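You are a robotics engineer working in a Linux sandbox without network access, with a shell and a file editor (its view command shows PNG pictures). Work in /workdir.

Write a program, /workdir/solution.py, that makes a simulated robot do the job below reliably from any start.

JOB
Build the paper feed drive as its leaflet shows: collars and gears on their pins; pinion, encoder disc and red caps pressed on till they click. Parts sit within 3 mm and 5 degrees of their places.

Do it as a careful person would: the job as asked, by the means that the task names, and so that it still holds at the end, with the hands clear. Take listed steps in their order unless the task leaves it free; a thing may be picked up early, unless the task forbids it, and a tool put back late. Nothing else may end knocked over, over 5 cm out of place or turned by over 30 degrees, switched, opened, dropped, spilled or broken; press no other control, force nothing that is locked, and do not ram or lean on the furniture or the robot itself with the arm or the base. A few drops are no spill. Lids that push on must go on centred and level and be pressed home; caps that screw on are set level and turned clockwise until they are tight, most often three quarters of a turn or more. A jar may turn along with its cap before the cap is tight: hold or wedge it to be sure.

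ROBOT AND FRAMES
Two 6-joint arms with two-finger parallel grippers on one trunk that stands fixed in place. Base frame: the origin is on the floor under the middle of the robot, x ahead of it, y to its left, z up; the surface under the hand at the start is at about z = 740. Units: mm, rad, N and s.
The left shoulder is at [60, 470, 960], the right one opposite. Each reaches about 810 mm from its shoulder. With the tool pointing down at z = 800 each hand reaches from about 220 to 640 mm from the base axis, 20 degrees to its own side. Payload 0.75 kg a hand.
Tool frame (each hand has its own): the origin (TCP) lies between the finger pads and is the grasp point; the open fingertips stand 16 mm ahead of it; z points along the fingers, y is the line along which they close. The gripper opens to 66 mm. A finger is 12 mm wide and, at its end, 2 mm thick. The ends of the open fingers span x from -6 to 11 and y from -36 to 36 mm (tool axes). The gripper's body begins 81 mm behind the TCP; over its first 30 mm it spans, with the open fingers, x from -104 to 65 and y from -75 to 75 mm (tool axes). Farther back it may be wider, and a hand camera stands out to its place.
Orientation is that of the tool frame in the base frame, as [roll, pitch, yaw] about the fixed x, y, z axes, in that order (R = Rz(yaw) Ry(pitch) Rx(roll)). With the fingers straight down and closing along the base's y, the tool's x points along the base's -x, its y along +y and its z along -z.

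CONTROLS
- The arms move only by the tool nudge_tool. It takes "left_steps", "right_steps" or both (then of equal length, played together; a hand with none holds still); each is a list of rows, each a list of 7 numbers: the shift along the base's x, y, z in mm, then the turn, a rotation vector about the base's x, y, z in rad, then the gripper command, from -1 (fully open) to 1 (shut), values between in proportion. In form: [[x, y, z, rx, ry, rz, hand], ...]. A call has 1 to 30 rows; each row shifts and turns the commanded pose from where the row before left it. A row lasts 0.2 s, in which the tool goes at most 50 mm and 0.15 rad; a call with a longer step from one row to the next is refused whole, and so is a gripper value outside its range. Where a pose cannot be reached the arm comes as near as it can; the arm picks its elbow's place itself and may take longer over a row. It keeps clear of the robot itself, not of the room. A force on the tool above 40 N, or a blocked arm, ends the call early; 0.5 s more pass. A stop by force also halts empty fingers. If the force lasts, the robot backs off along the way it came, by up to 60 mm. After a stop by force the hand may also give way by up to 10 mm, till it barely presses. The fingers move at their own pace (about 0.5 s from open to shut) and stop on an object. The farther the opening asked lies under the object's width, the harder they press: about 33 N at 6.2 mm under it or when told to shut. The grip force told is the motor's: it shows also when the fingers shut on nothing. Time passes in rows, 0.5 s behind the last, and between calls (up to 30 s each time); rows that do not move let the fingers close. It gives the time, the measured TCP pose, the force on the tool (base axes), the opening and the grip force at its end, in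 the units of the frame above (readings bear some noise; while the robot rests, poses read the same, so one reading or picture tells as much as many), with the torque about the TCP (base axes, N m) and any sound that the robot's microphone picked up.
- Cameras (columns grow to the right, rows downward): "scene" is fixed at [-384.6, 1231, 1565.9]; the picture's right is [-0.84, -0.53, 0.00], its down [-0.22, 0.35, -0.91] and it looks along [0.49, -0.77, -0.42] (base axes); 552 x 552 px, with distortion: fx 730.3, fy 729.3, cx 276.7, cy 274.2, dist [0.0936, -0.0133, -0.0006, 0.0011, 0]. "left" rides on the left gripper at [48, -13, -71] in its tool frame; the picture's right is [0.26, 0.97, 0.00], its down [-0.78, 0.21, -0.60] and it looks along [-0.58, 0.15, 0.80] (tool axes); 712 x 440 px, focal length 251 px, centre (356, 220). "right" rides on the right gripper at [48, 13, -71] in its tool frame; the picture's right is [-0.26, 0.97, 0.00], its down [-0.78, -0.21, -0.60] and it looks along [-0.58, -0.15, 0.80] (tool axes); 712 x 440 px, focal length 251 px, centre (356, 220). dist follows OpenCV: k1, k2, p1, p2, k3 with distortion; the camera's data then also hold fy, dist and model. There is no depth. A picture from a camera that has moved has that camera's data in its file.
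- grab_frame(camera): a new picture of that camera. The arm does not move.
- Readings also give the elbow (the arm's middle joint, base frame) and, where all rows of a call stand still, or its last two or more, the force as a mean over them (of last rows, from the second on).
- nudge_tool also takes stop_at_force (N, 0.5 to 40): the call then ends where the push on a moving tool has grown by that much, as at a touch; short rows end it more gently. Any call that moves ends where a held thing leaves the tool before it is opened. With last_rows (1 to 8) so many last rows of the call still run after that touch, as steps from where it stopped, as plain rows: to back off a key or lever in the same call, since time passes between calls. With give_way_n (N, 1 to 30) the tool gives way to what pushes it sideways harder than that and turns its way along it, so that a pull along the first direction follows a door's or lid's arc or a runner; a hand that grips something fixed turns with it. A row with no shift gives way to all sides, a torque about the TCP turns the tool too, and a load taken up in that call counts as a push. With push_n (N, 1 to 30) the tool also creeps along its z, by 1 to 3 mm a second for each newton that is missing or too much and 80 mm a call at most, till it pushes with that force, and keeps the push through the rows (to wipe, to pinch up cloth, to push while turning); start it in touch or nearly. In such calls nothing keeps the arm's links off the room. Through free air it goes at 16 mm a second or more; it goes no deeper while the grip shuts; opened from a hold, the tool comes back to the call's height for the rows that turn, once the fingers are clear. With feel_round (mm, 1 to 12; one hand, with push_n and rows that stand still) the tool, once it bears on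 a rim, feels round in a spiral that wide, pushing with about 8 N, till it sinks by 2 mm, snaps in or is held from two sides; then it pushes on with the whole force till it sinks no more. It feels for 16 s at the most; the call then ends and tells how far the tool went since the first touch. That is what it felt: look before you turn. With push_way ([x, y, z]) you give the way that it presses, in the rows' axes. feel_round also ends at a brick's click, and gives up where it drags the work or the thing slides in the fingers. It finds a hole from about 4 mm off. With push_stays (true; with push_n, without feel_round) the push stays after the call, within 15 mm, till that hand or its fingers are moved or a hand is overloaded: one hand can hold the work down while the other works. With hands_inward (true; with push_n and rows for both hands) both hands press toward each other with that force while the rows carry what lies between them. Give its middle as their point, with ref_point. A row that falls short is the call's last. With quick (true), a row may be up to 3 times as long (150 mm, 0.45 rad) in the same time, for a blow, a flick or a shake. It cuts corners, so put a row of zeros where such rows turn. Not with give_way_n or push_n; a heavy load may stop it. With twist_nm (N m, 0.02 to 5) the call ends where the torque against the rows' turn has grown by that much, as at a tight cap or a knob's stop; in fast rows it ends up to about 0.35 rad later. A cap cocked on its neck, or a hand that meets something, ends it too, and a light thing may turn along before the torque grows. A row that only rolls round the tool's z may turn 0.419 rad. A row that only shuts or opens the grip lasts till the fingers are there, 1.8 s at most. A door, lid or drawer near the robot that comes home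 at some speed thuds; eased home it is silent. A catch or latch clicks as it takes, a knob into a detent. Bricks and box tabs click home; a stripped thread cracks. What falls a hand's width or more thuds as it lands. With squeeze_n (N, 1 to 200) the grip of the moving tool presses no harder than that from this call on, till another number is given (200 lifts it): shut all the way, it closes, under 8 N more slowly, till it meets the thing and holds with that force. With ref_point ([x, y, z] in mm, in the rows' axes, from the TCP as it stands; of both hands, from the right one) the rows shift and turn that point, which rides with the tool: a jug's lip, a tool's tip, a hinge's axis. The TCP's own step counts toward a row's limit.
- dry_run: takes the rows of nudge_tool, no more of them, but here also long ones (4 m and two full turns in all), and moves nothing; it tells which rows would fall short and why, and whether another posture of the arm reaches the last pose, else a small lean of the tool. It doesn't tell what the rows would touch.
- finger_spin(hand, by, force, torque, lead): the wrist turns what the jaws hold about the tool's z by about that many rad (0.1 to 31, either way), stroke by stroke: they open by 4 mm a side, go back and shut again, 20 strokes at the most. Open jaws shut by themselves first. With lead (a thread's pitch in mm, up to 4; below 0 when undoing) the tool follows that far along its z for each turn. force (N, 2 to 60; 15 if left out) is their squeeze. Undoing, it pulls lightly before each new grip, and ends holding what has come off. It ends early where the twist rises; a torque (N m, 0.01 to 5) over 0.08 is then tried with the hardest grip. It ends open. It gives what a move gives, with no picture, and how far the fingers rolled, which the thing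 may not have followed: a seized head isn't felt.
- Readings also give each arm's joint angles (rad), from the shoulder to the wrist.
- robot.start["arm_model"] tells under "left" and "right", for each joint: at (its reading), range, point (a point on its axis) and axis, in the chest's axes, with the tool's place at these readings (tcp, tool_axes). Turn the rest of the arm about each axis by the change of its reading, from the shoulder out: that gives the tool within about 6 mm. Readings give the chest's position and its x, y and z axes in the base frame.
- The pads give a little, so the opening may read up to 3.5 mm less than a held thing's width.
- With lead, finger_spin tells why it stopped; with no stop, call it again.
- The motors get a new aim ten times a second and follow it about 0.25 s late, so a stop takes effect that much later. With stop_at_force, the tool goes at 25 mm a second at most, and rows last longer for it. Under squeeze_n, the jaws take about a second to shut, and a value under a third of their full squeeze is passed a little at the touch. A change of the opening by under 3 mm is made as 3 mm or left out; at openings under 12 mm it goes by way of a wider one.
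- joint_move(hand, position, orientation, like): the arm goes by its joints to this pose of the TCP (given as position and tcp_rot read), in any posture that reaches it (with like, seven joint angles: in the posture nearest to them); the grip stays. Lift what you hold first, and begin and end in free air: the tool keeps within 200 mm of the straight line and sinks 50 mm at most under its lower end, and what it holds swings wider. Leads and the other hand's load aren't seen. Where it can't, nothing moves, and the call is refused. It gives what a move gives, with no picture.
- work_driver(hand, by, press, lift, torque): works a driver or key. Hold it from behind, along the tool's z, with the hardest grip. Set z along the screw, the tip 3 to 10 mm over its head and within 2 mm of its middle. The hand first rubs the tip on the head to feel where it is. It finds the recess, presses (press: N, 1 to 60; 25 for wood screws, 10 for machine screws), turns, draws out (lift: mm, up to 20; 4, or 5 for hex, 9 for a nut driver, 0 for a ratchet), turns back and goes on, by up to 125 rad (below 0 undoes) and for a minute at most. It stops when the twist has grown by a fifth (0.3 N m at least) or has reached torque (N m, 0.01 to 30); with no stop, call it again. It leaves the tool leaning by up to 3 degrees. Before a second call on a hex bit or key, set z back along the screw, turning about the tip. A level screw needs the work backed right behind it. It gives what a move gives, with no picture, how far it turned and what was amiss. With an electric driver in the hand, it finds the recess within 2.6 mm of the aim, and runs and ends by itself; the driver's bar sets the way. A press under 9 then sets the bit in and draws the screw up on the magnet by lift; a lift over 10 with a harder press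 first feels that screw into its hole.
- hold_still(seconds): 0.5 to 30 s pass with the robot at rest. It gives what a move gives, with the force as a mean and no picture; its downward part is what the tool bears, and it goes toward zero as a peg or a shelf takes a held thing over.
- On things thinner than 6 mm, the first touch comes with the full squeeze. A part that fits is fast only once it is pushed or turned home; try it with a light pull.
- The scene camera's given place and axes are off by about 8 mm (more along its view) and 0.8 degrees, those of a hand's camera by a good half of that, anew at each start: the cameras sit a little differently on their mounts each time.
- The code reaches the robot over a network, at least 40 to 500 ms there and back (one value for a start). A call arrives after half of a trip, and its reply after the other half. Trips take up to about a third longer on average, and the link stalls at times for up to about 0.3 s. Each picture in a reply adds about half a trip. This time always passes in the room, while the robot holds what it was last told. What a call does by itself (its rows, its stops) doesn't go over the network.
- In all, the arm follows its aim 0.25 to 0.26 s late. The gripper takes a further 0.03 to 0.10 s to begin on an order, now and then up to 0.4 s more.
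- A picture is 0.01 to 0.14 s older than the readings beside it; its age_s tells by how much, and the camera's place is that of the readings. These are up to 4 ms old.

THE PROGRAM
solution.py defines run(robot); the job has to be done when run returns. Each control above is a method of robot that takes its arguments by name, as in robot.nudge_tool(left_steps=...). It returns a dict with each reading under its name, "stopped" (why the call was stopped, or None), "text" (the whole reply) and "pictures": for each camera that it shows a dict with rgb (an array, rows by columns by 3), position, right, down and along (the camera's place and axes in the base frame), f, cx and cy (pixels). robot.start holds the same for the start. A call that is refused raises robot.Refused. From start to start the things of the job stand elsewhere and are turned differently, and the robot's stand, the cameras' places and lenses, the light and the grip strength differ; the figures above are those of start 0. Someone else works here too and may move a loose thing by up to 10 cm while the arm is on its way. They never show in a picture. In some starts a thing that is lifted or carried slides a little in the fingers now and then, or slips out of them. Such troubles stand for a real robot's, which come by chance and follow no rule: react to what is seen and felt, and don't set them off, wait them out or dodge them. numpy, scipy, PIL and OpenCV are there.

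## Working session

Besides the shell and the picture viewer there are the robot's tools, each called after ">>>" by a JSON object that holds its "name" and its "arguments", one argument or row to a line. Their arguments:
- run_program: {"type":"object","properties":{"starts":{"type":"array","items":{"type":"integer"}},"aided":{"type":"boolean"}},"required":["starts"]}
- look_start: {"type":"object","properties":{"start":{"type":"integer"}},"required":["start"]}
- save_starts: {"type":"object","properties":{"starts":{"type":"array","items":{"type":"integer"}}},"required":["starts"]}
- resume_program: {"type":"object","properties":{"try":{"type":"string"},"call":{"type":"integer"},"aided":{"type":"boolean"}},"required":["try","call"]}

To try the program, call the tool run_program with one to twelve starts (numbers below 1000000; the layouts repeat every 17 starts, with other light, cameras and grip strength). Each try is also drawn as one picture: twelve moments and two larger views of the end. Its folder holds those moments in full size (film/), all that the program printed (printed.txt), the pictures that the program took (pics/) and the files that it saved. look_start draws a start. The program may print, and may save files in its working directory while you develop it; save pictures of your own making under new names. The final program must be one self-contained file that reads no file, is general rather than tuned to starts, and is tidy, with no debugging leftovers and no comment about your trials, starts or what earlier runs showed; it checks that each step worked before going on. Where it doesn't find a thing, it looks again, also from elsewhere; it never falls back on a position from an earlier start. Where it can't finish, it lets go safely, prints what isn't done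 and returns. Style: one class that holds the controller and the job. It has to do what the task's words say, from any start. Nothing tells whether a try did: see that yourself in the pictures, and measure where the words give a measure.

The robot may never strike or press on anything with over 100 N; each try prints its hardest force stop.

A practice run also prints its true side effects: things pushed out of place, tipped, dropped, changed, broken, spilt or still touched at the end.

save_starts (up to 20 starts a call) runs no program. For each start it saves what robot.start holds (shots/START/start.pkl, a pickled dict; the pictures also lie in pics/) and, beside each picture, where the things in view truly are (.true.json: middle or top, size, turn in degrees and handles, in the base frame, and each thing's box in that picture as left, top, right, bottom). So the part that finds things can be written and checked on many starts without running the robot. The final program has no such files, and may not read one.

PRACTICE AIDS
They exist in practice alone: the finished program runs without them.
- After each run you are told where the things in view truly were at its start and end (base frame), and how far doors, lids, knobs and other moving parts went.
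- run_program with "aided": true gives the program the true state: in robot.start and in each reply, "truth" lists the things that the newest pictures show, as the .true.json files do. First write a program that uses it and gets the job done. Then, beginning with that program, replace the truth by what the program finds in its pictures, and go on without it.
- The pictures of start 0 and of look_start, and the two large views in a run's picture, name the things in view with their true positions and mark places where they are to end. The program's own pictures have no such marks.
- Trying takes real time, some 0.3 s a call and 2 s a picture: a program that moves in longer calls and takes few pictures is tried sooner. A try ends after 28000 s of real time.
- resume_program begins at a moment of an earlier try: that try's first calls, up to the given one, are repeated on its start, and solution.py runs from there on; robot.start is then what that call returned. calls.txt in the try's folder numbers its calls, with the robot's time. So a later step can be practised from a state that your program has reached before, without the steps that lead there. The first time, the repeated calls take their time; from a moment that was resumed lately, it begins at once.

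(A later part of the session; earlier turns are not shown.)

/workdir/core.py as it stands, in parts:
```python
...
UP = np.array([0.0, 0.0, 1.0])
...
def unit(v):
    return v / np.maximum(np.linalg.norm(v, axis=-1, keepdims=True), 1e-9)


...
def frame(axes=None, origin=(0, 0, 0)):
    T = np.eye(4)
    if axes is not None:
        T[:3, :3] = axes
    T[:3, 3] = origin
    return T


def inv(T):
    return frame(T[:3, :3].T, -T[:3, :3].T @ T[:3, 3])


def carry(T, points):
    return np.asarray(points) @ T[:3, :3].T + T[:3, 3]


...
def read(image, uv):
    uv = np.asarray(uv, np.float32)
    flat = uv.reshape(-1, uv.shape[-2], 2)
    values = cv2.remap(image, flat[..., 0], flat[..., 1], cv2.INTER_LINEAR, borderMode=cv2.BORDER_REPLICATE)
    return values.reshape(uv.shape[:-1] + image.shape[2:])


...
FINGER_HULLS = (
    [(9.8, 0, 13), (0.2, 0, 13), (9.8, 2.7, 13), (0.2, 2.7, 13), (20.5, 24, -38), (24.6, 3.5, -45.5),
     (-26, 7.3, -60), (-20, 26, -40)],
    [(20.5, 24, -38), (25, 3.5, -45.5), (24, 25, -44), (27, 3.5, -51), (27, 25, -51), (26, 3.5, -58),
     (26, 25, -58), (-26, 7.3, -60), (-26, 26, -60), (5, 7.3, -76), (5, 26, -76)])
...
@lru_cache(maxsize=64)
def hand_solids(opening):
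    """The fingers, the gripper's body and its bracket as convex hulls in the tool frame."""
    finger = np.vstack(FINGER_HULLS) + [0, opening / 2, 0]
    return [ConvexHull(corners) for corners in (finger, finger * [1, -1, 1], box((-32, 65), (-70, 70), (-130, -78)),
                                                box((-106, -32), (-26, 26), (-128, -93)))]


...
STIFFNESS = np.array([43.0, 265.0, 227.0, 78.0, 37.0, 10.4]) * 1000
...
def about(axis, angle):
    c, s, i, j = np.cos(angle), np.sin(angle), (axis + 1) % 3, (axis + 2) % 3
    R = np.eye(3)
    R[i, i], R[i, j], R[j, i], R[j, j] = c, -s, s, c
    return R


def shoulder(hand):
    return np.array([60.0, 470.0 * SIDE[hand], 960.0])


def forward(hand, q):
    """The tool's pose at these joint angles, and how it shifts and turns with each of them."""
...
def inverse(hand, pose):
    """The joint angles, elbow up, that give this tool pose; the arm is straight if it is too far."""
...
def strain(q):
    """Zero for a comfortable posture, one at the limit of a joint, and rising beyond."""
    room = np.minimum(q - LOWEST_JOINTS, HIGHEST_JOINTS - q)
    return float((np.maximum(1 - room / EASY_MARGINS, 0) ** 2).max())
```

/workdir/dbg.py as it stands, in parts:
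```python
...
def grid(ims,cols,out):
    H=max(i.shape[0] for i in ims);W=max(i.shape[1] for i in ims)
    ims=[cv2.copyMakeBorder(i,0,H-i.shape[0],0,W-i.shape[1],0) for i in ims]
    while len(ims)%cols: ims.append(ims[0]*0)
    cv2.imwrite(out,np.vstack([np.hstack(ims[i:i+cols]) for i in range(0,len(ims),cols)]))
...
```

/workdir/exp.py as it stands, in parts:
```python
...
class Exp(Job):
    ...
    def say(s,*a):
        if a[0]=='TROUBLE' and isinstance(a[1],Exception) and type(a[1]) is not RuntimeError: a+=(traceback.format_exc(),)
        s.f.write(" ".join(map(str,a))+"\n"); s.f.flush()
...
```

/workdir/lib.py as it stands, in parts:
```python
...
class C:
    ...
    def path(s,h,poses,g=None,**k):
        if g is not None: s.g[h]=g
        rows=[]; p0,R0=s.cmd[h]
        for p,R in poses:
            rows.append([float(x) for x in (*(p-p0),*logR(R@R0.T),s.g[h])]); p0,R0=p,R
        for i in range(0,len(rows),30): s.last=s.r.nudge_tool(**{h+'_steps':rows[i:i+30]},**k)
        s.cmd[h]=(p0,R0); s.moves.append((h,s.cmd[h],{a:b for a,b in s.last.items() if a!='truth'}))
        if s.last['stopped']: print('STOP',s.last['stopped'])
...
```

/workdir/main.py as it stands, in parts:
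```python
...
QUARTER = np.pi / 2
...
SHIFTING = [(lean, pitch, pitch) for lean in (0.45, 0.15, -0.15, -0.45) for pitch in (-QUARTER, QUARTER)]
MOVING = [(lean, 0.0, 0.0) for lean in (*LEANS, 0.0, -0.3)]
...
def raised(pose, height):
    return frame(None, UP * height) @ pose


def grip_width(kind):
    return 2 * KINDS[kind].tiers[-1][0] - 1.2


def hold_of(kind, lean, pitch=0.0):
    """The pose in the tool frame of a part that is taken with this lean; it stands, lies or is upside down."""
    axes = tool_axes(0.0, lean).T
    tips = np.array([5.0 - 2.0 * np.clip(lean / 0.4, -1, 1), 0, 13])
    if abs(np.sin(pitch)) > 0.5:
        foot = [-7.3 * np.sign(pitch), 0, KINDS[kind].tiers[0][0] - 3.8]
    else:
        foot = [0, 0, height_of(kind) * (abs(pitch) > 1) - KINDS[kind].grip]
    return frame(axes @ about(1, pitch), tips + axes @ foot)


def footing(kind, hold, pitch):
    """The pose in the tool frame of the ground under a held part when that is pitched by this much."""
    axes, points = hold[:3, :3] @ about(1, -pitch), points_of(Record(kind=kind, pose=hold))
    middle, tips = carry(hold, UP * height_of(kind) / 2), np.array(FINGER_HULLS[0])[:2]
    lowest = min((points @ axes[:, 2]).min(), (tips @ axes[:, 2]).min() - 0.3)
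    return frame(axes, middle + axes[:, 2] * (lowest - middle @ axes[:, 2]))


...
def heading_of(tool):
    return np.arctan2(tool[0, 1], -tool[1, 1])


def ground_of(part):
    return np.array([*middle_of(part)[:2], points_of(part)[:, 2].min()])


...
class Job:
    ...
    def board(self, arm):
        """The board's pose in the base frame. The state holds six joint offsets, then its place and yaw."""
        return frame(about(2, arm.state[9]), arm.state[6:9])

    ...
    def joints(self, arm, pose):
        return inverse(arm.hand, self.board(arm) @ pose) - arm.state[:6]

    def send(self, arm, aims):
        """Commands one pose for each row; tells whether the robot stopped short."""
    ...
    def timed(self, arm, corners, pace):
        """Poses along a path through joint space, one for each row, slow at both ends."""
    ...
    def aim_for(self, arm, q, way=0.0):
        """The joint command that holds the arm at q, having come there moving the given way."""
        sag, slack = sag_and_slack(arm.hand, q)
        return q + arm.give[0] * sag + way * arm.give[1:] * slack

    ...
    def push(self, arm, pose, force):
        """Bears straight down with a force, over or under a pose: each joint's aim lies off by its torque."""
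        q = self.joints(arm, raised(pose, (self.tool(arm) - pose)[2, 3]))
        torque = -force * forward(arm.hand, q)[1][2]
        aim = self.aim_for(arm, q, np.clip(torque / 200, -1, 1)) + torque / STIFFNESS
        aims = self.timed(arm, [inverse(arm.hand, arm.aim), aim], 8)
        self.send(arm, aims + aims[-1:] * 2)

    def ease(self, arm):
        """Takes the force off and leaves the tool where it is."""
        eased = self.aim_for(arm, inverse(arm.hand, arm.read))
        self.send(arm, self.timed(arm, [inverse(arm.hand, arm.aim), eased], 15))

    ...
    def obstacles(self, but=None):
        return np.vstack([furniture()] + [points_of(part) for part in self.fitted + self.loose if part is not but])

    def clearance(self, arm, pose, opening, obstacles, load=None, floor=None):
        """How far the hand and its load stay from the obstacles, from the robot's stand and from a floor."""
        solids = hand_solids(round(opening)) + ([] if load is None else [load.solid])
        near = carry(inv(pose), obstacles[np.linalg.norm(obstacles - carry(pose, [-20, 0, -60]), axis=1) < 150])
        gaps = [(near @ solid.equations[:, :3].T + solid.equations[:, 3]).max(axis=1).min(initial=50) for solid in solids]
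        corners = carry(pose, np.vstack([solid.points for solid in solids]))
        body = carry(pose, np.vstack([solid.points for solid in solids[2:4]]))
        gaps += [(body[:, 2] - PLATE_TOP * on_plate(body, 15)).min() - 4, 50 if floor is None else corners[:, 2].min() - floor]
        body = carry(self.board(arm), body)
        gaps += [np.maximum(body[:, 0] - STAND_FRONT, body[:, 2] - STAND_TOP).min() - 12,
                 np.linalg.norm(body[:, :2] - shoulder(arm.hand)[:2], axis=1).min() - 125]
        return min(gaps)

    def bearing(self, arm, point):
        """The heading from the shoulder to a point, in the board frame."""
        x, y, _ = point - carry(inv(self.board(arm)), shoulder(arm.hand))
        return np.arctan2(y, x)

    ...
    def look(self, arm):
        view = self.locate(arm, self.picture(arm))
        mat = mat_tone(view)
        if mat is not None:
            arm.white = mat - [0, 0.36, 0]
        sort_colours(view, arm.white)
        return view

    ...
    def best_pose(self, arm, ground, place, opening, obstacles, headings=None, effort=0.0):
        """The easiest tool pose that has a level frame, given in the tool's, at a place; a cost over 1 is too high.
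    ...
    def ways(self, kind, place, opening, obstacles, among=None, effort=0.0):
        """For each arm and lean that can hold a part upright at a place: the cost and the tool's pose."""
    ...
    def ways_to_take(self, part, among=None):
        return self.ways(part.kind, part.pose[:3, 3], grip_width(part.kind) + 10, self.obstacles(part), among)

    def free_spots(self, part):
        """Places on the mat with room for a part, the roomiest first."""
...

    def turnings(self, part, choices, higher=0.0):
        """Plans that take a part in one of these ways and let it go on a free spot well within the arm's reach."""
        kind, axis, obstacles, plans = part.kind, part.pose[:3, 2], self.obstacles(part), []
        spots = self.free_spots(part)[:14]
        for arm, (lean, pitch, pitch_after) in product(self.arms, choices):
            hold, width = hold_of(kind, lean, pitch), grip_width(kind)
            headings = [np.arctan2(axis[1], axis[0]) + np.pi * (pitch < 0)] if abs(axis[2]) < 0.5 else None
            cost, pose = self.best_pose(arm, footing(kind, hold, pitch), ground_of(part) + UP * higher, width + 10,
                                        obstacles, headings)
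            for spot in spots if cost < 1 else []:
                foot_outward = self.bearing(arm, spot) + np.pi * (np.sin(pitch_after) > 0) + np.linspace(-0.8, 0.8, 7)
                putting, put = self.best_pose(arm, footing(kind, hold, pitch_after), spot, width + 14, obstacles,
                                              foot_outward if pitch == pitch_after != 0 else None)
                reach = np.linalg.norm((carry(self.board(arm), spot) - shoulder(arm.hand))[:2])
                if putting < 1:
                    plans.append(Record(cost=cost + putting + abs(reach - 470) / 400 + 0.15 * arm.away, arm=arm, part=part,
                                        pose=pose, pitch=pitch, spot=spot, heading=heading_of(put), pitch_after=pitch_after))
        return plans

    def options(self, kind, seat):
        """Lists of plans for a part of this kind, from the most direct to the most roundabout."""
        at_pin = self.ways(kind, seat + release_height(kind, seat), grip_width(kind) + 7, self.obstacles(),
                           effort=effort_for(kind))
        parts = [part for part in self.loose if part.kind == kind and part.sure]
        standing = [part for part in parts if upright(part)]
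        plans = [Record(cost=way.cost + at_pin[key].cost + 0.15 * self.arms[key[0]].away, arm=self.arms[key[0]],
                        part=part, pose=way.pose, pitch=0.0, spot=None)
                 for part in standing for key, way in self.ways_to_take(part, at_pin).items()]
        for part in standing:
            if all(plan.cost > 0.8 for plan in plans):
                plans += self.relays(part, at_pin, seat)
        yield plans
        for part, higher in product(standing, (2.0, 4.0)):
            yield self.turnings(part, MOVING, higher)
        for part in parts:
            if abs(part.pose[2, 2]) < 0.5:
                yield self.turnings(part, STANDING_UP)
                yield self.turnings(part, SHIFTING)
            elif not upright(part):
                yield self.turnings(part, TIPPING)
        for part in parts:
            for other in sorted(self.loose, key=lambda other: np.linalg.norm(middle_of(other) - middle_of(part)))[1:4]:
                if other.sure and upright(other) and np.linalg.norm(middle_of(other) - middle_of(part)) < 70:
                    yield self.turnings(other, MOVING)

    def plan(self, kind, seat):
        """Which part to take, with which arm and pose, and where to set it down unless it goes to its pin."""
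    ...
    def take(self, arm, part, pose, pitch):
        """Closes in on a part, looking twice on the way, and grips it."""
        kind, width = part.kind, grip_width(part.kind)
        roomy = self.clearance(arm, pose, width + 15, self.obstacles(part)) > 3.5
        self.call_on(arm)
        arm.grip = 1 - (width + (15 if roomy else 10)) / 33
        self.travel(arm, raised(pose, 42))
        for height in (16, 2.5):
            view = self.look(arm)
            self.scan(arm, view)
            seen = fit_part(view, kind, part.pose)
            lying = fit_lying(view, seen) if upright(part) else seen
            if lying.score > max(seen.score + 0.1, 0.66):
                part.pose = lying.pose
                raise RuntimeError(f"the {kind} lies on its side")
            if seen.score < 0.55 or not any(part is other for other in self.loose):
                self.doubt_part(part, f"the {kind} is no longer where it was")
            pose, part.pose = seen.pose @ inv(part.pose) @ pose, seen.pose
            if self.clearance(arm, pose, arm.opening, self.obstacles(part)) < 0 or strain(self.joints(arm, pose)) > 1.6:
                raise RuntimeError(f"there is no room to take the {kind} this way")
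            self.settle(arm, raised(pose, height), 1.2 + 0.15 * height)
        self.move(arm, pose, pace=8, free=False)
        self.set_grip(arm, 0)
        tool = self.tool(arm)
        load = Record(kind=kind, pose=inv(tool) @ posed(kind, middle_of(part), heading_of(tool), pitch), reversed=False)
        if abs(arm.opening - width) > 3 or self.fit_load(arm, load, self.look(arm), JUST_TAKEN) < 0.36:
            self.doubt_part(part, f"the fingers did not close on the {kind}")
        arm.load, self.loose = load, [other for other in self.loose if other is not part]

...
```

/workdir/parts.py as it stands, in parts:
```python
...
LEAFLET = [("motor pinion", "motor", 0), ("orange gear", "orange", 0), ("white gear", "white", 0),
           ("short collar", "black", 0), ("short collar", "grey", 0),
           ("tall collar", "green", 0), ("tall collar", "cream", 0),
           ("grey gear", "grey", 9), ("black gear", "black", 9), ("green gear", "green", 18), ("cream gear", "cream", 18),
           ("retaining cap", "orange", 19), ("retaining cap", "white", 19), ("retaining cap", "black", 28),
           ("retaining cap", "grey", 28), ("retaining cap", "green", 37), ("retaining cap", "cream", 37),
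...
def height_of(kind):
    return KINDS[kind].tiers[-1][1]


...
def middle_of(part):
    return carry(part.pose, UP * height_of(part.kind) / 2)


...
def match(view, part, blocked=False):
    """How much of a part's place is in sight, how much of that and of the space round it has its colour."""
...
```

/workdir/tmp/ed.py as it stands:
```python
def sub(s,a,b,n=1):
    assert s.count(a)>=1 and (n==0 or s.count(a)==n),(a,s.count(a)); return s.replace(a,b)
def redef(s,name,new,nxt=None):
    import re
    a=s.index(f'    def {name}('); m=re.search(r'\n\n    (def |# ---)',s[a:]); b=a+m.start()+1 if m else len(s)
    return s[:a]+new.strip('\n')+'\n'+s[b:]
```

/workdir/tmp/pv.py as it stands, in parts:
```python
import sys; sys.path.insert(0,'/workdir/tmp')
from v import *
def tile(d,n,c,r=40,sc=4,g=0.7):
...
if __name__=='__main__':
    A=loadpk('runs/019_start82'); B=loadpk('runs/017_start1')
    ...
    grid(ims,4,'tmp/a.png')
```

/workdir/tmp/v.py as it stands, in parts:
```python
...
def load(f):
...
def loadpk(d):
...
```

```bash
cd /workdir; cat > tmp/enc.py <<'E'
import sys,re; sys.path.insert(0,'/workdir/tmp')
from v import *
for d in sorted(g for p in sys.argv[1:] for g in glob.glob('runs/'+p+'*')):
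    A=loadpk(d); n=0; out=[]; seq=[]
    for l in open(d+'/out.txt'):
        if l.startswith('PLAN'): kind=' '.join(l.split()[2:4]); seq=[]
        m=re.match(r'\s+look#(\d+)',l)
        if m: n=int(m.group(1))
        if 'pushed' in l and float(l.split()[1])>5:
            F=np.array(re.search(r'F \[(.*?)\]',l).group(1).split(),float); seq.append(f"{l.split()[1]}:{F[2]:.0f}")
        if 'SEATED' in l and kind in('motor pinion','encoder disc'):
            t=[t for t in A[n]['truth'] if t['name']==kind]
            print(d[-3:],kind[:5],l.split()[-1],t and (t[0]['centre'],t[0]['foot_top_z'],t[0]['tilt']),' '.join(seq)); seq=[]
E
python3 tmp/enc.py 024 023 | sort -k2,2 -s
```

```text
100 encod True ([424.0, 21.0, 781.0], [774.0, 788.0], 0) 7:12 12:15 16:18 19:20 22:20
101 encod True ([424.0, 120.0, 781.0], [774.0, 788.0], 0) 7:11 12:17 16:18 19:18
102 encod False ([593.0, -50.0, 757.0], [745.0, 769.0], 16) 7:10 12:14 16:17 19:0
103 encod True ([524.0, 21.0, 781.0], [774.0, 788.0], 0) 7:13 12:15 16:16
104 encod True ([574.0, 21.0, 781.0], [774.0, 788.0], 0) 7:11 12:14 16:16
105 encod True ([574.0, 70.0, 781.0], [774.0, 788.0], 0) 7:10 12:12 16:17 19:19 22:20
106 encod False ([617.0, -54.0, 765.0], [748.0, 783.0], 127) 7:10 12:11 16:0
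108 encod True ([474.0, 21.0, 781.0], [774.0, 788.0], 0) 7:11 12:13
109 encod True ([424.0, 70.0, 781.0], [774.0, 788.0], 0) 7:13 12:14 16:15
110 encod False ([524.0, 20.0, 782.0], [775.0, 789.0], 0) 7:7 12:13 16:13 19:16 22:20
110 encod False ([524.0, 20.0, 782.0], [775.0, 789.0], 0) 8:10 16:18 21:25 25:28 28:31 31:31
110 encod False ([524.0, 21.0, 782.0], [775.0, 789.0], 0) 8:11 16:22 21:23 25:29
110 encod False ([524.0, 21.0, 782.0], [775.0, 789.0], 0) 8:11 16:19 21:24 25:28 28:31
111 encod True ([574.0, 71.0, 781.0], [774.0, 788.0], 0) 7:11 12:14 16:16 19:20 22:22
112 encod True ([474.0, 21.0, 781.0], [774.0, 788.0], 0) 7:11 12:15 16:16
113 encod False ([574.0, -30.0, 782.0], [775.0, 789.0], 0) 7:8 12:12
113 encod False ([575.0, -30.0, 782.0], [775.0, 789.0], 0) 8:9 16:18 21:25
113 encod False ([574.0, -30.0, 781.0], [774.0, 788.0], 0) 8:11 16:18 21:23 25:1
113 encod True ([574.0, -30.0, 781.0], [774.0, 788.0], 0) 8:12 16:20
114 encod True ([574.0, 71.0, 781.0], [774.0, 788.0], 0) 7:11 12:15 16:17 19:19
117 encod True ([424.0, 20.0, 781.0], [774.0, 788.0], 0) 7:8 12:13 16:17 19:17 22:17
119 encod True ([524.0, -30.0, 781.0], [774.0, 788.0], 0) 7:10 12:13 16:15 19:18 22:21
123 encod False ([574.0, -30.0, 782.0], [775.0, 789.0], 0) 7:8 12:12
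123 encod True ([574.0, -30.0, 781.0], [774.0, 788.0], 0) 8:11 16:20 21:26 25:1
100 motor True ([425.0, 20.0, 765.0], [756.0, 774.0], 0) 7:12 12:16
101 motor True ([425.0, 120.0, 765.0], [756.0, 774.0], 0) 7:14 12:21
102 motor True ([524.0, -30.0, 765.0], [756.0, 774.0], 0) 7:10 12:12 16:16 19:21
103 motor False ([525.0, 20.0, 766.0], [757.0, 775.0], 0) 7:10 12:16 16:17 19:20 22:20
103 motor True ([524.0, 20.0, 765.0], [756.0, 774.0], 0) 8:10 16:20
104 motor True ([574.0, 20.0, 765.0], [756.0, 774.0], 0) 7:11 12:14 16:16 19:15
105 motor True ([575.0, 70.0, 765.0], [756.0, 774.0], 0) 7:9 12:13 16:16 19:20 22:21
106 motor True ([574.0, -31.0, 765.0], [756.0, 774.0], 0) 7:7 12:12 16:16 19:18 22:-2
108 motor True ([474.0, 21.0, 765.0], [756.0, 774.0], 0) 7:7 12:12 16:15 19:18 22:19
109 motor True ([425.0, 70.0, 765.0], [756.0, 774.0], 0) 7:13 12:16
110 motor True ([524.0, 20.0, 765.0], [756.0, 774.0], 0) 7:9 12:15 16:16 19:19
111 motor True ([574.0, 70.0, 765.0], [756.0, 774.0], 0) 7:11 12:13 16:16 19:19 22:20
112 motor True ([474.0, 21.0, 765.0], [756.0, 774.0], 0) 7:10 12:14 16:16 19:17
113 motor False ([575.0, -30.0, 766.0], [757.0, 775.0], 0) 7:12 12:14
113 motor True ([575.0, -30.0, 765.0], [756.0, 774.0], 0) 8:10 16:17
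114 motor True ([574.0, 70.0, 765.0], [756.0, 774.0], 0) 7:12 12:14 16:15
115 motor True ([425.0, 20.0, 765.0], [756.0, 774.0], 0) 7:13 12:16 16:18 19:19 22:21
117 motor True ([425.0, 20.0, 765.0], [756.0, 774.0], 0) 7:10 12:15 16:16
119 motor True ([524.0, -29.0, 765.0], [756.0, 774.0], 0) 7:9 12:12 16:15 19:16 22:21
123 motor False ([575.0, -30.0, 766.0], [757.0, 775.0], 0) 7:12 12:15
123 motor True ([575.0, -30.0, 765.0], [756.0, 774.0], 0) 8:10 16:19
```

```bash
cd /workdir; sed -n 384,392p runs/024_start115/calls.txt | cut -c1-260; cat > tmp/a.py <<'E'
import sys; sys.path.insert(0,'/workdir/tmp')
from pv import *
A=loadpk('runs/024_start115'); B=loadpk('runs/024_start116')
ims=[tile(A,n,[-146.5,306.5,0],r=60,sc=3) for n in (97,98,99,100,102,103)]+[tile(B,n,[70,317.6,2],r=60,sc=3) for n in (15,16)]
grid(ims,4,'tmp/a.png')
for n in (97,98,99,103): print([ (t['centre'],t['tilt']) for t in A[n]['truth'] if t['name']=='retaining cap' and t['centre'][1]>300], A[n]['opening'])
E
python3 tmp/a.py; sed -n 36,44p runs/024_start116/out.txt | cut -c1-200
```

```text
384 711.0 s grab_frame
385 712.9 s nudge_tool
386 714.3 s nudge_tool
387 720.0 s nudge_tool
388 721.2 s nudge_tool
389 723.8 s nudge_tool
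390 725.4 s nudge_tool
391 729.7 s nudge_tool
392 729.8 s grab_frame
[([279.0, 337.0, 746.0], 0)] 26.6
[([279.0, 337.0, 746.0], 0)] 26.6
[([279.0, 337.0, 746.0], 0)] 66.0
[([279.0, 337.0, 746.0], 0)] 65.8
      miss r 19 [ 1.12 -0.97 -0.43] [ 1.78 -0.48  1.24]
      miss l 12 [-0.2 -1.  -0.2] [-2.15 -1.02 -0.93]
   look#10 l 283 0.79 [ 2.28  6.48 -1.4 ] [-0.57  0.04 -0.87]
   look#10 l 283 0.79 [-0.14  0.08 -0.26] [-0.02 -0.06 -0.01]
   look#11 l 284 0.79 [-0.07  0.   -0.09] [-0.02 -0.04 -0.  ]
    new short collar [-144.51   52.36    4.5 ] up True 1.0 0.92
    new grey gear [ 36.01 255.7    9.01] up False 0.74 0.63
      miss l 12 [-0.7   1.14  0.28] [-0.14 -0.77  2.8 ]
   look#12 l 336 0.8 [ 0.76  2.6  -0.82] [0.33 0.43 0.43]
```

View /workdir/tmp/a.png

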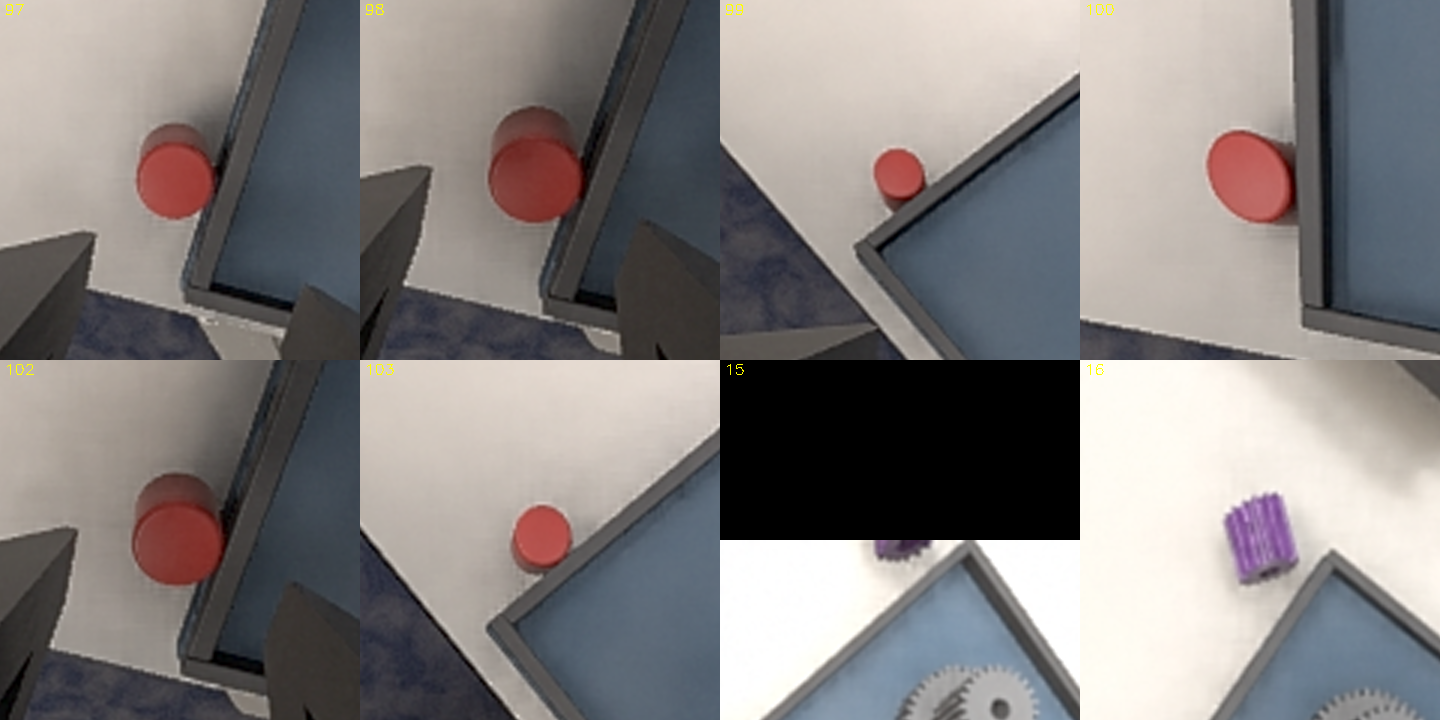

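```bash
cd /workdir; cat > tmp/hard.py <<'E'
import sys; sys.path.insert(0,'/workdir/tmp')
from v import *
from main import *
def state(folder,idx):
    S=[]
    with open(f'runs/{folder}/state.pk','rb') as f:
        while True:
            try: S.append(pickle.load(f))
            except EOFError: break
    c,t,d,loose=S[idx] if idx<100 else next(x for x in S if x[0]==idx)
    s=Job.__new__(Job); vars(s).update(d); s.loose=loose; return s,c
if __name__=='__main__':
    s,c=state('024_start116',1); print(c); part=[p for p in s.loose if p.kind=='motor pinion'][0]; print(middle_of(part),part.pose[:3,2]); arm=s.arms[0]; print(arm.state)
    ob=s.obstacles(part); axis=part.pose[:3,2]; kind=part.kind
    for lean in (.6,.45,.3,.15,0,-.15):
      for pitch in (-QUARTER,QUARTER):
        for dh in (-.3,0,.3):
            h=np.arctan2(axis[1],axis[0])+np.pi*(pitch<0)+dh
            pose=frame(about(2,h),ground_of(part))@inv(footing(kind,hold_of(kind,lean,pitch),pitch)); q=s.joints(arm,pose)
            if abs(h%(2*np.pi)-np.pi)>2 or strain(q)<3: print(lean,round(pitch,1),dh,'h',round((h+np.pi)%(2*np.pi)-np.pi,2),'strain %.2f'%strain(q),q.round(2),'clear',[round(s.clearance(arm,pose,o,ob),1) for o in (15,20,25)])
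E
python3 tmp/hard.py
```

```text
40
[ 73.04 317.23   1.68] [0.64 0.77 0.  ]
[ -0.     0.01  -0.02   0.02  -0.02  -0.03 579.37  74.51 747.83  -0.  ]
0.6 1.6 -0.3 h 0.58 strain 0.00 [ 0.29  0.88  1.35 -0.8   0.68 -1.68] clear [np.float64(-1.7), np.float64(-2.0), np.float64(-2.2)]
0.6 1.6 0 h 0.88 strain 0.00 [ 0.33  0.98  1.13 -0.74  0.95 -1.5 ] clear [np.float64(-1.9), np.float64(-3.0), np.float64(-2.7)]
0.6 1.6 0.3 h 1.18 strain 0.33 [ 0.34  1.14  0.81 -0.66  1.26 -1.37] clear [np.float64(-1.7), np.float64(-1.6), np.float64(-2.3)]
0.45 1.6 -0.3 h 0.58 strain 0.00 [ 0.25  0.9   1.24 -0.51  0.77 -1.97] clear [np.float64(-1.1), np.float64(-1.8), np.float64(-2.1)]
0.45 1.6 0 h 0.88 strain 0.00 [ 0.28  0.99  1.06 -0.53  0.99 -1.7 ] clear [np.float64(-0.5), np.float64(-1.5), np.float64(-2.6)]
0.45 1.6 0.3 h 1.18 strain 0.15 [ 0.3   1.12  0.79 -0.5   1.25 -1.48] clear [np.float64(0.2), np.float64(-0.6), np.float64(-0.5)]
0.3 1.6 -0.3 h 0.58 strain 0.00 [ 0.22  0.95  1.1  -0.29  0.93 -2.18] clear [np.float64(0.1), np.float64(-1.6), np.float64(-2.0)]
0.3 1.6 0 h 0.88 strain 0.00 [ 0.24  1.02  0.96 -0.33  1.08 -1.87] clear [np.float64(-0.2), np.float64(-0.4), np.float64(-1.9)]
0.3 1.6 0.3 h 1.18 strain 0.15 [ 0.25  1.12  0.75 -0.34  1.27 -1.6 ] clear [np.float64(1.5), np.float64(0.6), np.float64(0.7)]
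0.15 1.6 -0.3 h 0.58 strain 0.00 [ 0.18  1.03  0.91 -0.14  1.12 -2.32] clear [np.float64(1.0), np.float64(-1.3), np.float64(-1.9)]
0.15 1.6 0 h 0.88 strain 0.00 [ 0.19  1.07  0.82 -0.16  1.21 -2.  ] clear [np.float64(0.4), np.float64(0.2), np.float64(-1.3)]
0.15 1.6 0.3 h 1.18 strain 0.31 [ 0.2   1.14  0.69 -0.18  1.32 -1.7 ] clear [np.float64(2.0), np.float64(1.6), np.float64(1.6)]
0 -1.6 -0.3 h -2.56 strain 1.83 [ 0.13  1.23  0.48 -0.02  1.45  0.73] clear [np.float64(1.5), np.float64(0.0), np.float64(-1.6)]
0 -1.6 0 h -2.26 strain 1.63 [ 0.13  1.22  0.5  -0.02  1.44  1.03] clear [np.float64(2.2), np.float64(0.8), np.float64(0.0)]
0 -1.6 0.3 h -1.96 strain 1.43 [ 0.13  1.21  0.52 -0.02  1.43  1.33] clear [np.float64(4.1), np.float64(3.2), np.float64(3.2)]
0 1.6 -0.3 h 0.58 strain 0.55 [ 0.14  1.16  0.63 -0.02  1.38 -2.4 ] clear [np.float64(1.4), np.float64(-0.7), np.float64(-1.6)]
0 1.6 0 h 0.88 strain 0.71 [ 0.14  1.17  0.61 -0.02  1.39 -2.1 ] clear [np.float64(1.2), np.float64(0.6), np.float64(-0.7)]
0 1.6 0.3 h 1.18 strain 0.96 [ 0.15  1.19  0.57 -0.02  1.41 -1.79] clear [np.float64(2.6), np.float64(2.4), np.float64(2.4)]
-0.15 -1.6 -0.3 h -2.56 strain 0.00 [ 0.17  1.06  0.83 -0.13  1.16  0.81] clear [np.float64(1.2), np.float64(-0.5), np.float64(-1.8)]
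-0.15 -1.6 0 h -2.26 strain 0.05 [ 0.18  1.1   0.76 -0.16  1.24  1.12] clear [np.float64(1.5), np.float64(0.4), np.float64(-0.5)]
-0.15 -1.6 0.3 h -1.96 strain 0.44 [ 0.18  1.15  0.65 -0.17  1.33  1.42] clear [np.float64(3.3), np.float64(2.5), np.float64(2.5)]
-0.15 1.6 -0.3 h 0.58 strain 6.10 [ 0.11  1.37  0.22  0.07  1.7  -2.43] clear [np.float64(1.8), np.float64(-0.2), np.float64(-1.4)]
-0.15 1.6 0 h 0.88 strain 6.11 [ 0.1   1.37  0.22  0.1   1.67 -2.13] clear [np.float64(1.8), np.float64(1.0), np.float64(-0.2)]
```

```bash
cd /workdir; cat > tmp/e3.py <<'E'
import sys; sys.path.insert(0,'/workdir/tmp')
from ed import *
c=open('core.py').read()
c=sub(c,'''def hand_solids(opening):
    """The fingers, the gripper's body and its bracket as convex hulls in the tool frame."""
    finger = np.vstack(FINGER_HULLS) + [0, opening / 2, 0]
''','''def hand_solids(*openings):
    """The fingers on their way between these openings, the gripper's body and its bracket: hulls in the tool frame."""
    finger = np.vstack([np.vstack(FINGER_HULLS) + [0, opening / 2, 0] for opening in openings])
''')
open('core.py','w').write(c)
s=open('main.py').read()
s=sub(s,"hand_solids(round(opening)) + (","hand_solids(*np.rint(np.atleast_1d(opening))) + (")
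s=sub(s,'''def hold_of(''','''def stroke(kind, room=10):
    """The openings between which the fingers close on a part."""
    return grip_width(kind) + room, grip_width(kind) + 1


def hold_of(''')
s=sub(s,"self.ways(part.kind, part.pose[:3, 3], grip_width(part.kind) + 10, self.obstacles(part), among)","self.ways(part.kind, part.pose[:3, 3], stroke(part.kind), self.obstacles(part), among)")
s=redef(s,'turnings','''
    def turnings(self, part, choices, dodges=((0, 0),)):
        """Plans that take a part in one of these ways and let it go on a free spot well within the arm's reach."""
        kind, axis, obstacles, plans = part.kind, part.pose[:3, 2], self.obstacles(part), []
        spots = self.free_spots(part)[:14]
        for arm, (lean, pitch, pitch_after) in product(self.arms, choices):
            hold, takings = hold_of(kind, lean, pitch), []
            headings = [np.arctan2(axis[1], axis[0]) + np.pi * (pitch < 0)] if abs(axis[2]) < 0.5 else None
            for ahead, up in dodges:
                ground = footing(kind, hold, pitch) @ frame(None, [-ahead, 0, -up])
                cost, pose = self.best_pose(arm, ground, ground_of(part), stroke(kind), obstacles, headings)
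                takings.append((cost + 0.025 * abs(ahead) + 0.04 * up, pose))
            cost, pose = min(takings, key=lambda taking: taking[0])
            for spot in spots if cost < 1.2 else []:
                foot_outward = self.bearing(arm, spot) + np.pi * (np.sin(pitch_after) > 0) + np.linspace(-0.8, 0.8, 7)
                putting, put = self.best_pose(arm, footing(kind, hold, pitch_after), spot, grip_width(kind) + 14, obstacles,
                                              foot_outward if pitch == pitch_after != 0 else None)
                reach = np.linalg.norm((carry(self.board(arm), spot) - shoulder(arm.hand))[:2])
                if putting < 1:
                    plans.append(Record(cost=cost + putting + abs(reach - 470) / 400 + 0.15 * arm.away, arm=arm, part=part,
                                        pose=pose, pitch=pitch, spot=spot, heading=heading_of(put), pitch_after=pitch_after))
        return plans
''')
s=sub(s,'''        for part, higher in product(standing, (2.0, 4.0)):
            yield self.turnings(part, MOVING, higher)
''','''        for part in standing:
            yield self.turnings(part, MOVING, list(product((0, -2.5, 2.5), (0, 2, min(height_of(kind) - 5.5, 4.5)))))
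''')
s=sub(s,"yield self.turnings(part, SHIFTING)","yield self.turnings(part, SHIFTING, list(product((0, -2.5, 2.5, -5, 5), (0, 1.5))))")
s=sub(s,"roomy = self.clearance(arm, pose, width + 15, self.obstacles(part)) > 3.5","roomy = self.clearance(arm, pose, width + 15, self.obstacles(part)) > 3.5")
s=sub(s,"if self.clearance(arm, pose, arm.opening, self.obstacles(part)) < 0 or strain(self.joints(arm, pose)) > 1.6:",
"gap = self.clearance(arm, pose, (arm.opening, width + 1), self.obstacles(part))\n            if gap < -1 or strain(self.joints(arm, pose)) > 1.6:")
open('main.py','w').write(s)
E
python3 tmp/e3.py; cat > tmp/h2.py <<'E'
from hard import *
import time
def show(s,kind,seat):
    t=time.time()
    try: p=s.plan(kind,np.array(seat))
    except RuntimeError as e: print(e); return
    a=p.arm; L=inv(p.pose)@p.part.pose
    print(f'{time.time()-t:.0f}s',middle_of(p.part).round(1),a.hand,round(p.cost,2),'lean',round(np.arccos(-p.pose[2,2]),2),'head',round(heading_of(p.pose),2),s.joints(a,p.pose).round(2),'clear %.1f'%s.clearance(a,p.pose,stroke(kind),s.obstacles(p.part)),'tips',(carry(p.pose,[5,0,13])-middle_of(p.part)).round(1),p.spot,p.pitch,getattr(p,'pitch_after',0))
for i in (1,2,3,5):
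    s,c=state('024_start116',i)
    for p in s.loose: p.sure|=p.kind=='motor pinion'
    show(s,'motor pinion',[0,-10,9.7])
for i in (374,379,404,416):
    s,c=state('024_start115',i)
    for p in s.loose: p.sure|=p.kind=='retaining cap'
    show(s,'retaining cap',[-7.24,84.64,46.7])
E
python3 tmp/h2.py
```

```text
0s [ 73.  317.2   1.7] left 0.55 lean 0.15 head -2.26 [ 0.17  1.11  0.73 -0.16  1.26  1.11] clear 3.0 tips [ 2.6  3.1 -2.6] [-137.1   96.     0. ] -1.5707963267948966 -1.5707963267948966
0s [ 73.  317.2   1.7] left 0.55 lean 0.15 head -2.26 [ 0.17  1.11  0.73 -0.16  1.26  1.11] clear 3.0 tips [ 2.6  3.1 -2.6] [-137.1   96.     0. ] -1.5707963267948966 -1.5707963267948966
0s [ 72.5 318.    1.7] left 0.47 lean 0.15 head -2.26 [ 0.17  1.11  0.73 -0.16  1.25  1.12] clear 3.6 tips [ 2.6  3.1 -2.6] [-137.1   96.     0. ] -1.5707963267948966 -1.5707963267948966
0s [ 72.8 317.4   1.7] left 0.51 lean 0.15 head -2.26 [ 0.17  1.11  0.73 -0.16  1.26  1.12] clear 3.2 tips [ 2.6  3.1 -2.6] [-137.1   96.     0. ] -1.5707963267948966 -1.5707963267948966
2s [-144.2  308.2   -0. ] left 0.73 lean 0.3 head -1.4 [ 0.69  0.33  2.33 -0.32  0.72  2.66] clear 2.7 tips [-0.7  3.9  3.1] [ 14.9 192.    0. ] 0.0 0.0
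2s [-147.4  305.9   -0.1] left 1.08 lean 0.3 head -1.42 [ 0.7   0.33  2.33 -0.32  0.72  2.66] clear 1.1 tips [-0.6  3.9  3.1] [ 14.9 192.    0. ] 0.0 0.0
3s [-144.6  307.7   -0.1] left 0.79 lean 0.3 head 1.5 [ 0.32  0.24  2.54  0.78  0.4  -2.08] clear 2.3 tips [0.1 1.1 0.6] [ 14.9 192.    0. ] 0.0 0.0
2s [-144.2  307.3   -0. ] left 0.77 lean 0.3 head -1.54 [ 0.7   0.34  2.34 -0.37  0.7   2.59] clear 1.9 tips [-0.1  3.9  0.6] [ 14.9 192.    0. ] 0.0 0.0
```

```bash
cd /workdir; cat > tmp/x2.py <<'E'
LEAFLET[:]=[LEAFLET[0],LEAFLET[-1]]
class X(Exp):
    def push2(self, arm, pose, force, sway):
        q = self.joints(arm, raised(pose, (self.tool(arm) - pose)[2, 3]))
        tool, slope = forward(arm.hand, q)
        outward = unit((tool[:3, 3] - shoulder(arm.hand)) * [1, 1, 0])
        way = np.clip(-force * slope[2] / 200, -1, 1)
        corners = [self.aim_for(arm, q, way) + (side * outward - force * UP) @ slope[:3] / STIFFNESS for side in sway]
        aims = self.timed(arm, [inverse(arm.hand, arm.aim)] + corners, 4)
        self.send(arm, aims + aims[-1:] * 2)
        self.say('      swayed',force,sway,(self.tool(arm)-pose)[:3,3],'F',arm.force,'M',arm.wrench[3:],self.clicked)
    def press(s,arm,pose,forces):
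        if arm.load is not None: return super().press(arm,pose,(5,))
        s.say('   Q',inverse(arm.hand,arm.read),'lean',np.arccos(-pose[2,2]))
        s.push(arm,pose,2.5); s.look(arm)
        for f in (6,9,12,15,18,21,24,27,30):
            for sway in ((0,),(.25*f,0),(-.25*f,0)):
                if s.clicked or (s.tool(arm)-pose)[2,3]>8: break
                s.push2(arm,pose,f,sway)
        s.look(arm); s.ease(arm)
_run=run
def run(robot): _run(robot,X)
E
python3 mk.py dev tmp/x2.py && python3 tmp/smoke.py
```

```text
UNDEFINED lean in top
UNDEFINED pitch in top
t=0 the plate was not found
smoke ok
```

>>> {"name": "run_program", "arguments": {
  "starts": [110,116,113,108,119],
  "aided": true
}}

```text
start 110: the program ran to its end; ended at 217 s after 109 calls; force stops 0; side effects: none; picture: runs/025_start110/film.png
truly, at the start (base frame, mm): white gear middle [557.0, -155.0, 755.0], turned -90.0 degrees; black gear middle [479.0, -205.0, 755.0], turned -62.0 degrees; short collar middle [508.0, 311.0, 750.0], turned -62.0 degrees; cream gear middle [550.0, 210.0, 755.0], turned -90.0 degrees; tall collar middle [431.0, 64.0, 755.0], turned 54.0 degrees; orange gear middle [427.0, 15.0, 755.0], turned 127.0 degrees; grey gear middle [562.0, 285.0, 755.0], turned -90.0 degrees; short collar middle [372.0, 150.0, 750.0], turned -44.0 degrees; green gear middle [557.0, -238.0, 755.0], turned -90.0 degrees; tall collar middle [454.0, 265.0, 755.0], turned -96.0 degrees; motor pinion middle [385.0, 99.0, 755.0], turned 25.0 degrees; encoder disc middle [433.0, 163.0, 753.0], turned -100.0 degrees; retaining cap middle [379.0, 292.0, 752.0], turned -35.0 degrees; retaining cap middle [621.0, 257.0, 746.0], turned -7.0 degrees;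 retaining cap middle [391.0, -244.0, 752.0], turned -3.0 degrees; retaining cap middle [372.0, 234.0, 752.0], turned -56.0 degrees
truly, at the end (base frame, mm): white gear middle [557.0, -155.0, 755.0], turned -90.0 degrees; black gear middle [479.0, -205.0, 755.0], turned -62.0 degrees; short collar middle [508.0, 311.0, 750.0], turned -62.0 degrees; cream gear middle [550.0, 210.0, 755.0], turned -90.0 degrees; tall collar middle [431.0, 64.0, 755.0], turned 54.0 degrees; orange gear middle [427.0, 15.0, 755.0], turned 127.0 degrees; grey gear middle [562.0, 285.0, 755.0], turned -90.0 degrees; short collar middle [372.0, 150.0, 750.0], turned -44.0 degrees; green gear middle [557.0, -238.0, 755.0], turned -90.0 degrees; tall collar middle [454.0, 265.0, 755.0], turned -96.0 degrees; motor pinion middle [524.0, 20.0, 765.0], turned -65.0 degrees; encoder disc middle [524.0, 20.0, 781.0], turned -133.0 degrees; retaining cap middle [379.0, 292.0, 752.0], turned -35.0 degrees; retaining cap middle [621.0, 257.0, 746.0], turned -7.0 degrees; retaining cap middle [391.0, -244.0, 752.0], turned -3.0 degrees; retaining cap middle [372.0, 234.0, 752.0], turned -56.0 degrees
END 217.0 2

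start 116: the program ran to its end; ended at 394 s after 183 calls; force stops 0; side effects: none; picture: runs/025_start116/film.png
truly, at the start (base frame, mm): white gear middle [609.0, -200.0, 755.0], turned 91.0 degrees; black gear middle [603.0, -113.0, 755.0], turned 76.0 degrees; short collar middle [476.0, 255.0, 750.0], turned 149.0 degrees; cream gear middle [525.0, 310.0, 755.0], turned 96.0 degrees; tall collar middle [551.0, 256.0, 755.0], turned -108.0 degrees; orange gear middle [538.0, -157.0, 755.0], turned -170.0 degrees; grey gear middle [612.0, 335.0, 755.0], turned -90.0 degrees; short collar middle [478.0, 104.0, 750.0], turned 49.0 degrees; green gear middle [442.0, -172.0, 755.0], turned -48.0 degrees; tall collar middle [429.0, 132.0, 755.0], turned 174.0 degrees; motor pinion middle [646.0, 397.0, 747.0], turned -40.0 degrees; encoder disc middle [431.0, 255.0, 753.0], turned -40.0 degrees; retaining cap middle [475.0, 209.0, 752.0], turned 19.0 degrees; retaining cap middle [430.0, 15.0, 752.0], turned -9.0 degrees; retaining cap middle [444.0, 336.0, 752.0], turned 78.0 degrees; retaining cap middle [434.0, -33.0, 752.0], turned -37.0 degrees
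truly, at the end (base frame, mm): white gear middle [609.0, -200.0, 755.0], turned 91.0 degrees; black gear middle [603.0, -113.0, 755.0], turned 76.0 degrees; short collar middle [476.0, 255.0, 750.0], turned 149.0 degrees; cream gear middle [530.0, 312.0, 755.0], turned 102.0 degrees; tall collar middle [551.0, 256.0, 755.0], turned -108.0 degrees; orange gear middle [538.0, -157.0, 755.0], turned -170.0 degrees; grey gear middle [612.0, 335.0, 755.0], turned -90.0 degrees; short collar middle [478.0, 104.0, 750.0], turned 49.0 degrees; green gear middle [442.0, -172.0, 755.0], turned -48.0 degrees; tall collar middle [429.0, 132.0, 755.0], turned 174.0 degrees; motor pinion middle [574.0, 70.0, 765.0], turned 140.0 degrees; encoder disc middle [574.0, 70.0, 781.0], turned -77.0 degrees; retaining cap middle [475.0, 209.0, 752.0], turned 19.0 degrees; retaining cap middle [430.0, 15.0, 752.0], turned -9.0 degrees; retaining cap middle [444.0, 336.0, 752.0], turned 78.0 degrees; retaining cap middle [434.0, -33.0, 752.0], turned -37.0 degrees
t=146 the fingers did not close on the motor pinion
END 393.7 2

start 113: the program ran to its end; ended at 620 s after 335 calls; force stops 0; side effects: none; picture: runs/025_start113/film.png
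truly, at the start (base frame, mm): white gear middle [435.0, -151.0, 755.0], turned -136.0 degrees; black gear middle [528.0, -233.0, 755.0], turned -171.0 degrees; short collar middle [504.0, 154.0, 750.0], turned -15.0 degrees; cream gear middle [600.0, 160.0, 755.0], turned -90.0 degrees; tall collar middle [468.0, 344.0, 749.0], turned -142.0 degrees; orange gear middle [619.0, -316.0, 755.0], turned -131.0 degrees; grey gear middle [612.0, 235.0, 755.0], turned -90.0 degrees; short collar middle [435.0, 221.0, 750.0], turned -177.0 degrees; green gear middle [436.0, -300.0, 755.0], turned -172.0 degrees; tall collar middle [571.0, 231.0, 755.0], turned -10.0 degrees; motor pinion middle [478.0, 199.0, 755.0], turned 177.0 degrees; encoder disc middle [530.0, 198.0, 753.0], turned 23.0 degrees; retaining cap middle [498.0, -120.0, 752.0], turned 90.0 degrees; retaining cap middle [493.0, -15.0, 752.0], turned -179.0 degrees; retaining cap middle [602.0, -263.0, 752.0], turned -92.0 degrees; retaining cap middle [420.0, -39.0, 752.0], turned -100.0 degrees
truly, at the end (base frame, mm): white gear middle [435.0, -151.0, 755.0], turned -136.0 degrees; black gear middle [528.0, -233.0, 755.0], turned -171.0 degrees; short collar middle [504.0, 154.0, 750.0], turned -15.0 degrees; cream gear middle [600.0, 160.0, 755.0], turned -90.0 degrees; tall collar middle [468.0, 344.0, 749.0], turned -142.0 degrees; orange gear middle [619.0, -316.0, 755.0], turned -131.0 degrees; grey gear middle [612.0, 235.0, 755.0], turned -90.0 degrees; short collar middle [435.0, 221.0, 750.0], turned -177.0 degrees; green gear middle [436.0, -300.0, 755.0], turned -172.0 degrees; tall collar middle [571.0, 231.0, 755.0], turned -10.0 degrees; motor pinion middle [470.0, 149.0, 755.0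], turned -178.0 degrees; encoder disc middle [530.0, 198.0, 753.0], turned 23.0 degrees; retaining cap middle [498.0, -120.0, 752.0], turned 90.0 degrees; retaining cap middle [493.0, -15.0, 752.0], turned -179.0 degrees; retaining cap middle [602.0, -263.0, 752.0], turned -92.0 degrees; retaining cap middle [420.0, -39.0, 752.0], turned -100.0 degrees
t=620 not done: the motor pinion on the motor pin
t=620 not done: the encoder disc on the motor pin
END 619.6 0

start 108: the program ran to its end; ended at 196 s after 103 calls; force stops 0; side effects: none; picture: runs/025_start108/film.png
truly, at the start (base frame, mm): white gear middle [507.0, -155.0, 755.0], turned -90.0 degrees; black gear middle [360.0, -227.0, 755.0], turned 128.0 degrees; short collar middle [570.0, 339.0, 744.0], turned 97.0 degrees; cream gear middle [500.0, 210.0, 755.0], turned -90.0 degrees; tall collar middle [357.0, 270.0, 755.0], turned -139.0 degrees; orange gear middle [350.0, -137.0, 755.0], turned -3.0 degrees; grey gear middle [472.0, 288.0, 755.0], turned -100.0 degrees; short collar middle [393.0, 156.0, 750.0], turned 27.0 degrees; green gear middle [507.0, -238.0, 755.0], turned -90.0 degrees; tall collar middle [319.0, 175.0, 755.0], turned 60.0 degrees; motor pinion middle [392.0, 111.0, 755.0], turned 169.0 degrees; encoder disc middle [402.0, 200.0, 753.0], turned 53.0 degrees; retaining cap middle [334.0, 11.0, 752.0], turned -17.0 degrees; retaining cap middle [320.0, 270.0, 752.0], turned -30.0 degrees; retaining cap middle [390.0, 28.0, 752.0], turned 111.0 degrees; retaining cap middle [413.0, -125.0, 752.0], turned -29.0 degrees
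truly, at the end (base frame, mm): white gear middle [507.0, -155.0, 755.0], turned -90.0 degrees; black gear middle [360.0, -227.0, 755.0], turned 128.0 degrees; short collar middle [570.0, 339.0, 744.0], turned 97.0 degrees; cream gear middle [500.0, 210.0, 755.0], turned -90.0 degrees; tall collar middle [357.0, 270.0, 755.0], turned -139.0 degrees; orange gear middle [350.0, -137.0, 755.0], turned -2.0 degrees; grey gear middle [472.0, 288.0, 755.0], turned -100.0 degrees; short collar middle [393.0, 156.0, 750.0], turned 27.0 degrees; green gear middle [507.0, -238.0, 755.0], turned -90.0 degrees; tall collar middle [319.0, 175.0, 755.0], turned 60.0 degrees; motor pinion middle [475.0, 20.0, 765.0], turned 115.0 degrees; encoder disc middle [475.0, 20.0, 781.0], turned 14.0 degrees; retaining cap middle [334.0, 11.0, 752.0], turned -17.0 degrees; retaining cap middle [320.0, 270.0, 752.0], turned -30.0 degrees; retaining cap middle [390.0, 28.0, 752.0], turned 111.0 degrees; retaining cap middle [413.0, -125.0, 752.0], turned -29.0 degrees
END 195.8 2

start 119: the program ran to its end; ended at 241 s after 114 calls; force stops 0; side effects: none; picture: runs/025_start119/film.png
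truly, at the start (base frame, mm): white gear middle [391.0, -246.0, 755.0], turned 90.0 degrees; black gear middle [466.0, -196.0, 755.0], turned 8.0 degrees; short collar middle [476.0, 147.0, 750.0], turned 32.0 degrees; cream gear middle [550.0, 160.0, 755.0], turned -90.0 degrees; tall collar middle [565.0, 290.0, 749.0], turned -122.0 degrees; orange gear middle [401.0, -157.0, 755.0], turned -95.0 degrees; grey gear middle [562.0, 235.0, 755.0], turned -90.0 degrees; short collar middle [407.0, 251.0, 750.0], turned -25.0 degrees; green gear middle [534.0, -292.0, 755.0], turned -18.0 degrees; tall collar middle [441.0, 178.0, 755.0], turned -19.0 degrees; motor pinion middle [511.0, 240.0, 755.0], turned 9.0 degrees; encoder disc middle [432.0, 100.0, 753.0], turned -83.0 degrees; retaining cap middle [542.0, -221.0, 752.0], turned 164.0 degrees; retaining cap middle [423.0, 216.0, 752.0], turned -16.0 degrees; retaining cap middle [467.0, 227.0, 752.0], turned -155.0 degrees; retaining cap middle [406.0, 164.0, 752.0], turned 38.0 degrees
truly, at the end (base frame, mm): white gear middle [391.0, -246.0, 755.0], turned 90.0 degrees; black gear middle [466.0, -196.0, 755.0], turned 8.0 degrees; short collar middle [476.0, 147.0, 750.0], turned 32.0 degrees; cream gear middle [550.0, 160.0, 755.0], turned -90.0 degrees; tall collar middle [565.0, 290.0, 749.0], turned -122.0 degrees; orange gear middle [401.0, -157.0, 755.0], turned -95.0 degrees; grey gear middle [562.0, 235.0, 755.0], turned -90.0 degrees; short collar middle [407.0, 251.0, 750.0], turned -25.0 degrees; green gear middle [534.0, -292.0, 755.0], turned -18.0 degrees; tall collar middle [441.0, 178.0, 755.0], turned -19.0 degrees; motor pinion middle [524.0, -30.0, 765.0], turned -72.0 degrees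; encoder disc middle [524.0, -30.0, 781.0], turned -94.0 degrees; retaining cap middle [542.0, -221.0, 752.0], turned 164.0 degrees; retaining cap middle [423.0, 216.0, 752.0], turned -16.0 degrees; retaining cap middle [467.0, 227.0, 752.0], turned -155.0 degrees; retaining cap middle [406.0, 164.0, 752.0], turned 38.0 degrees
END 240.7 2
```

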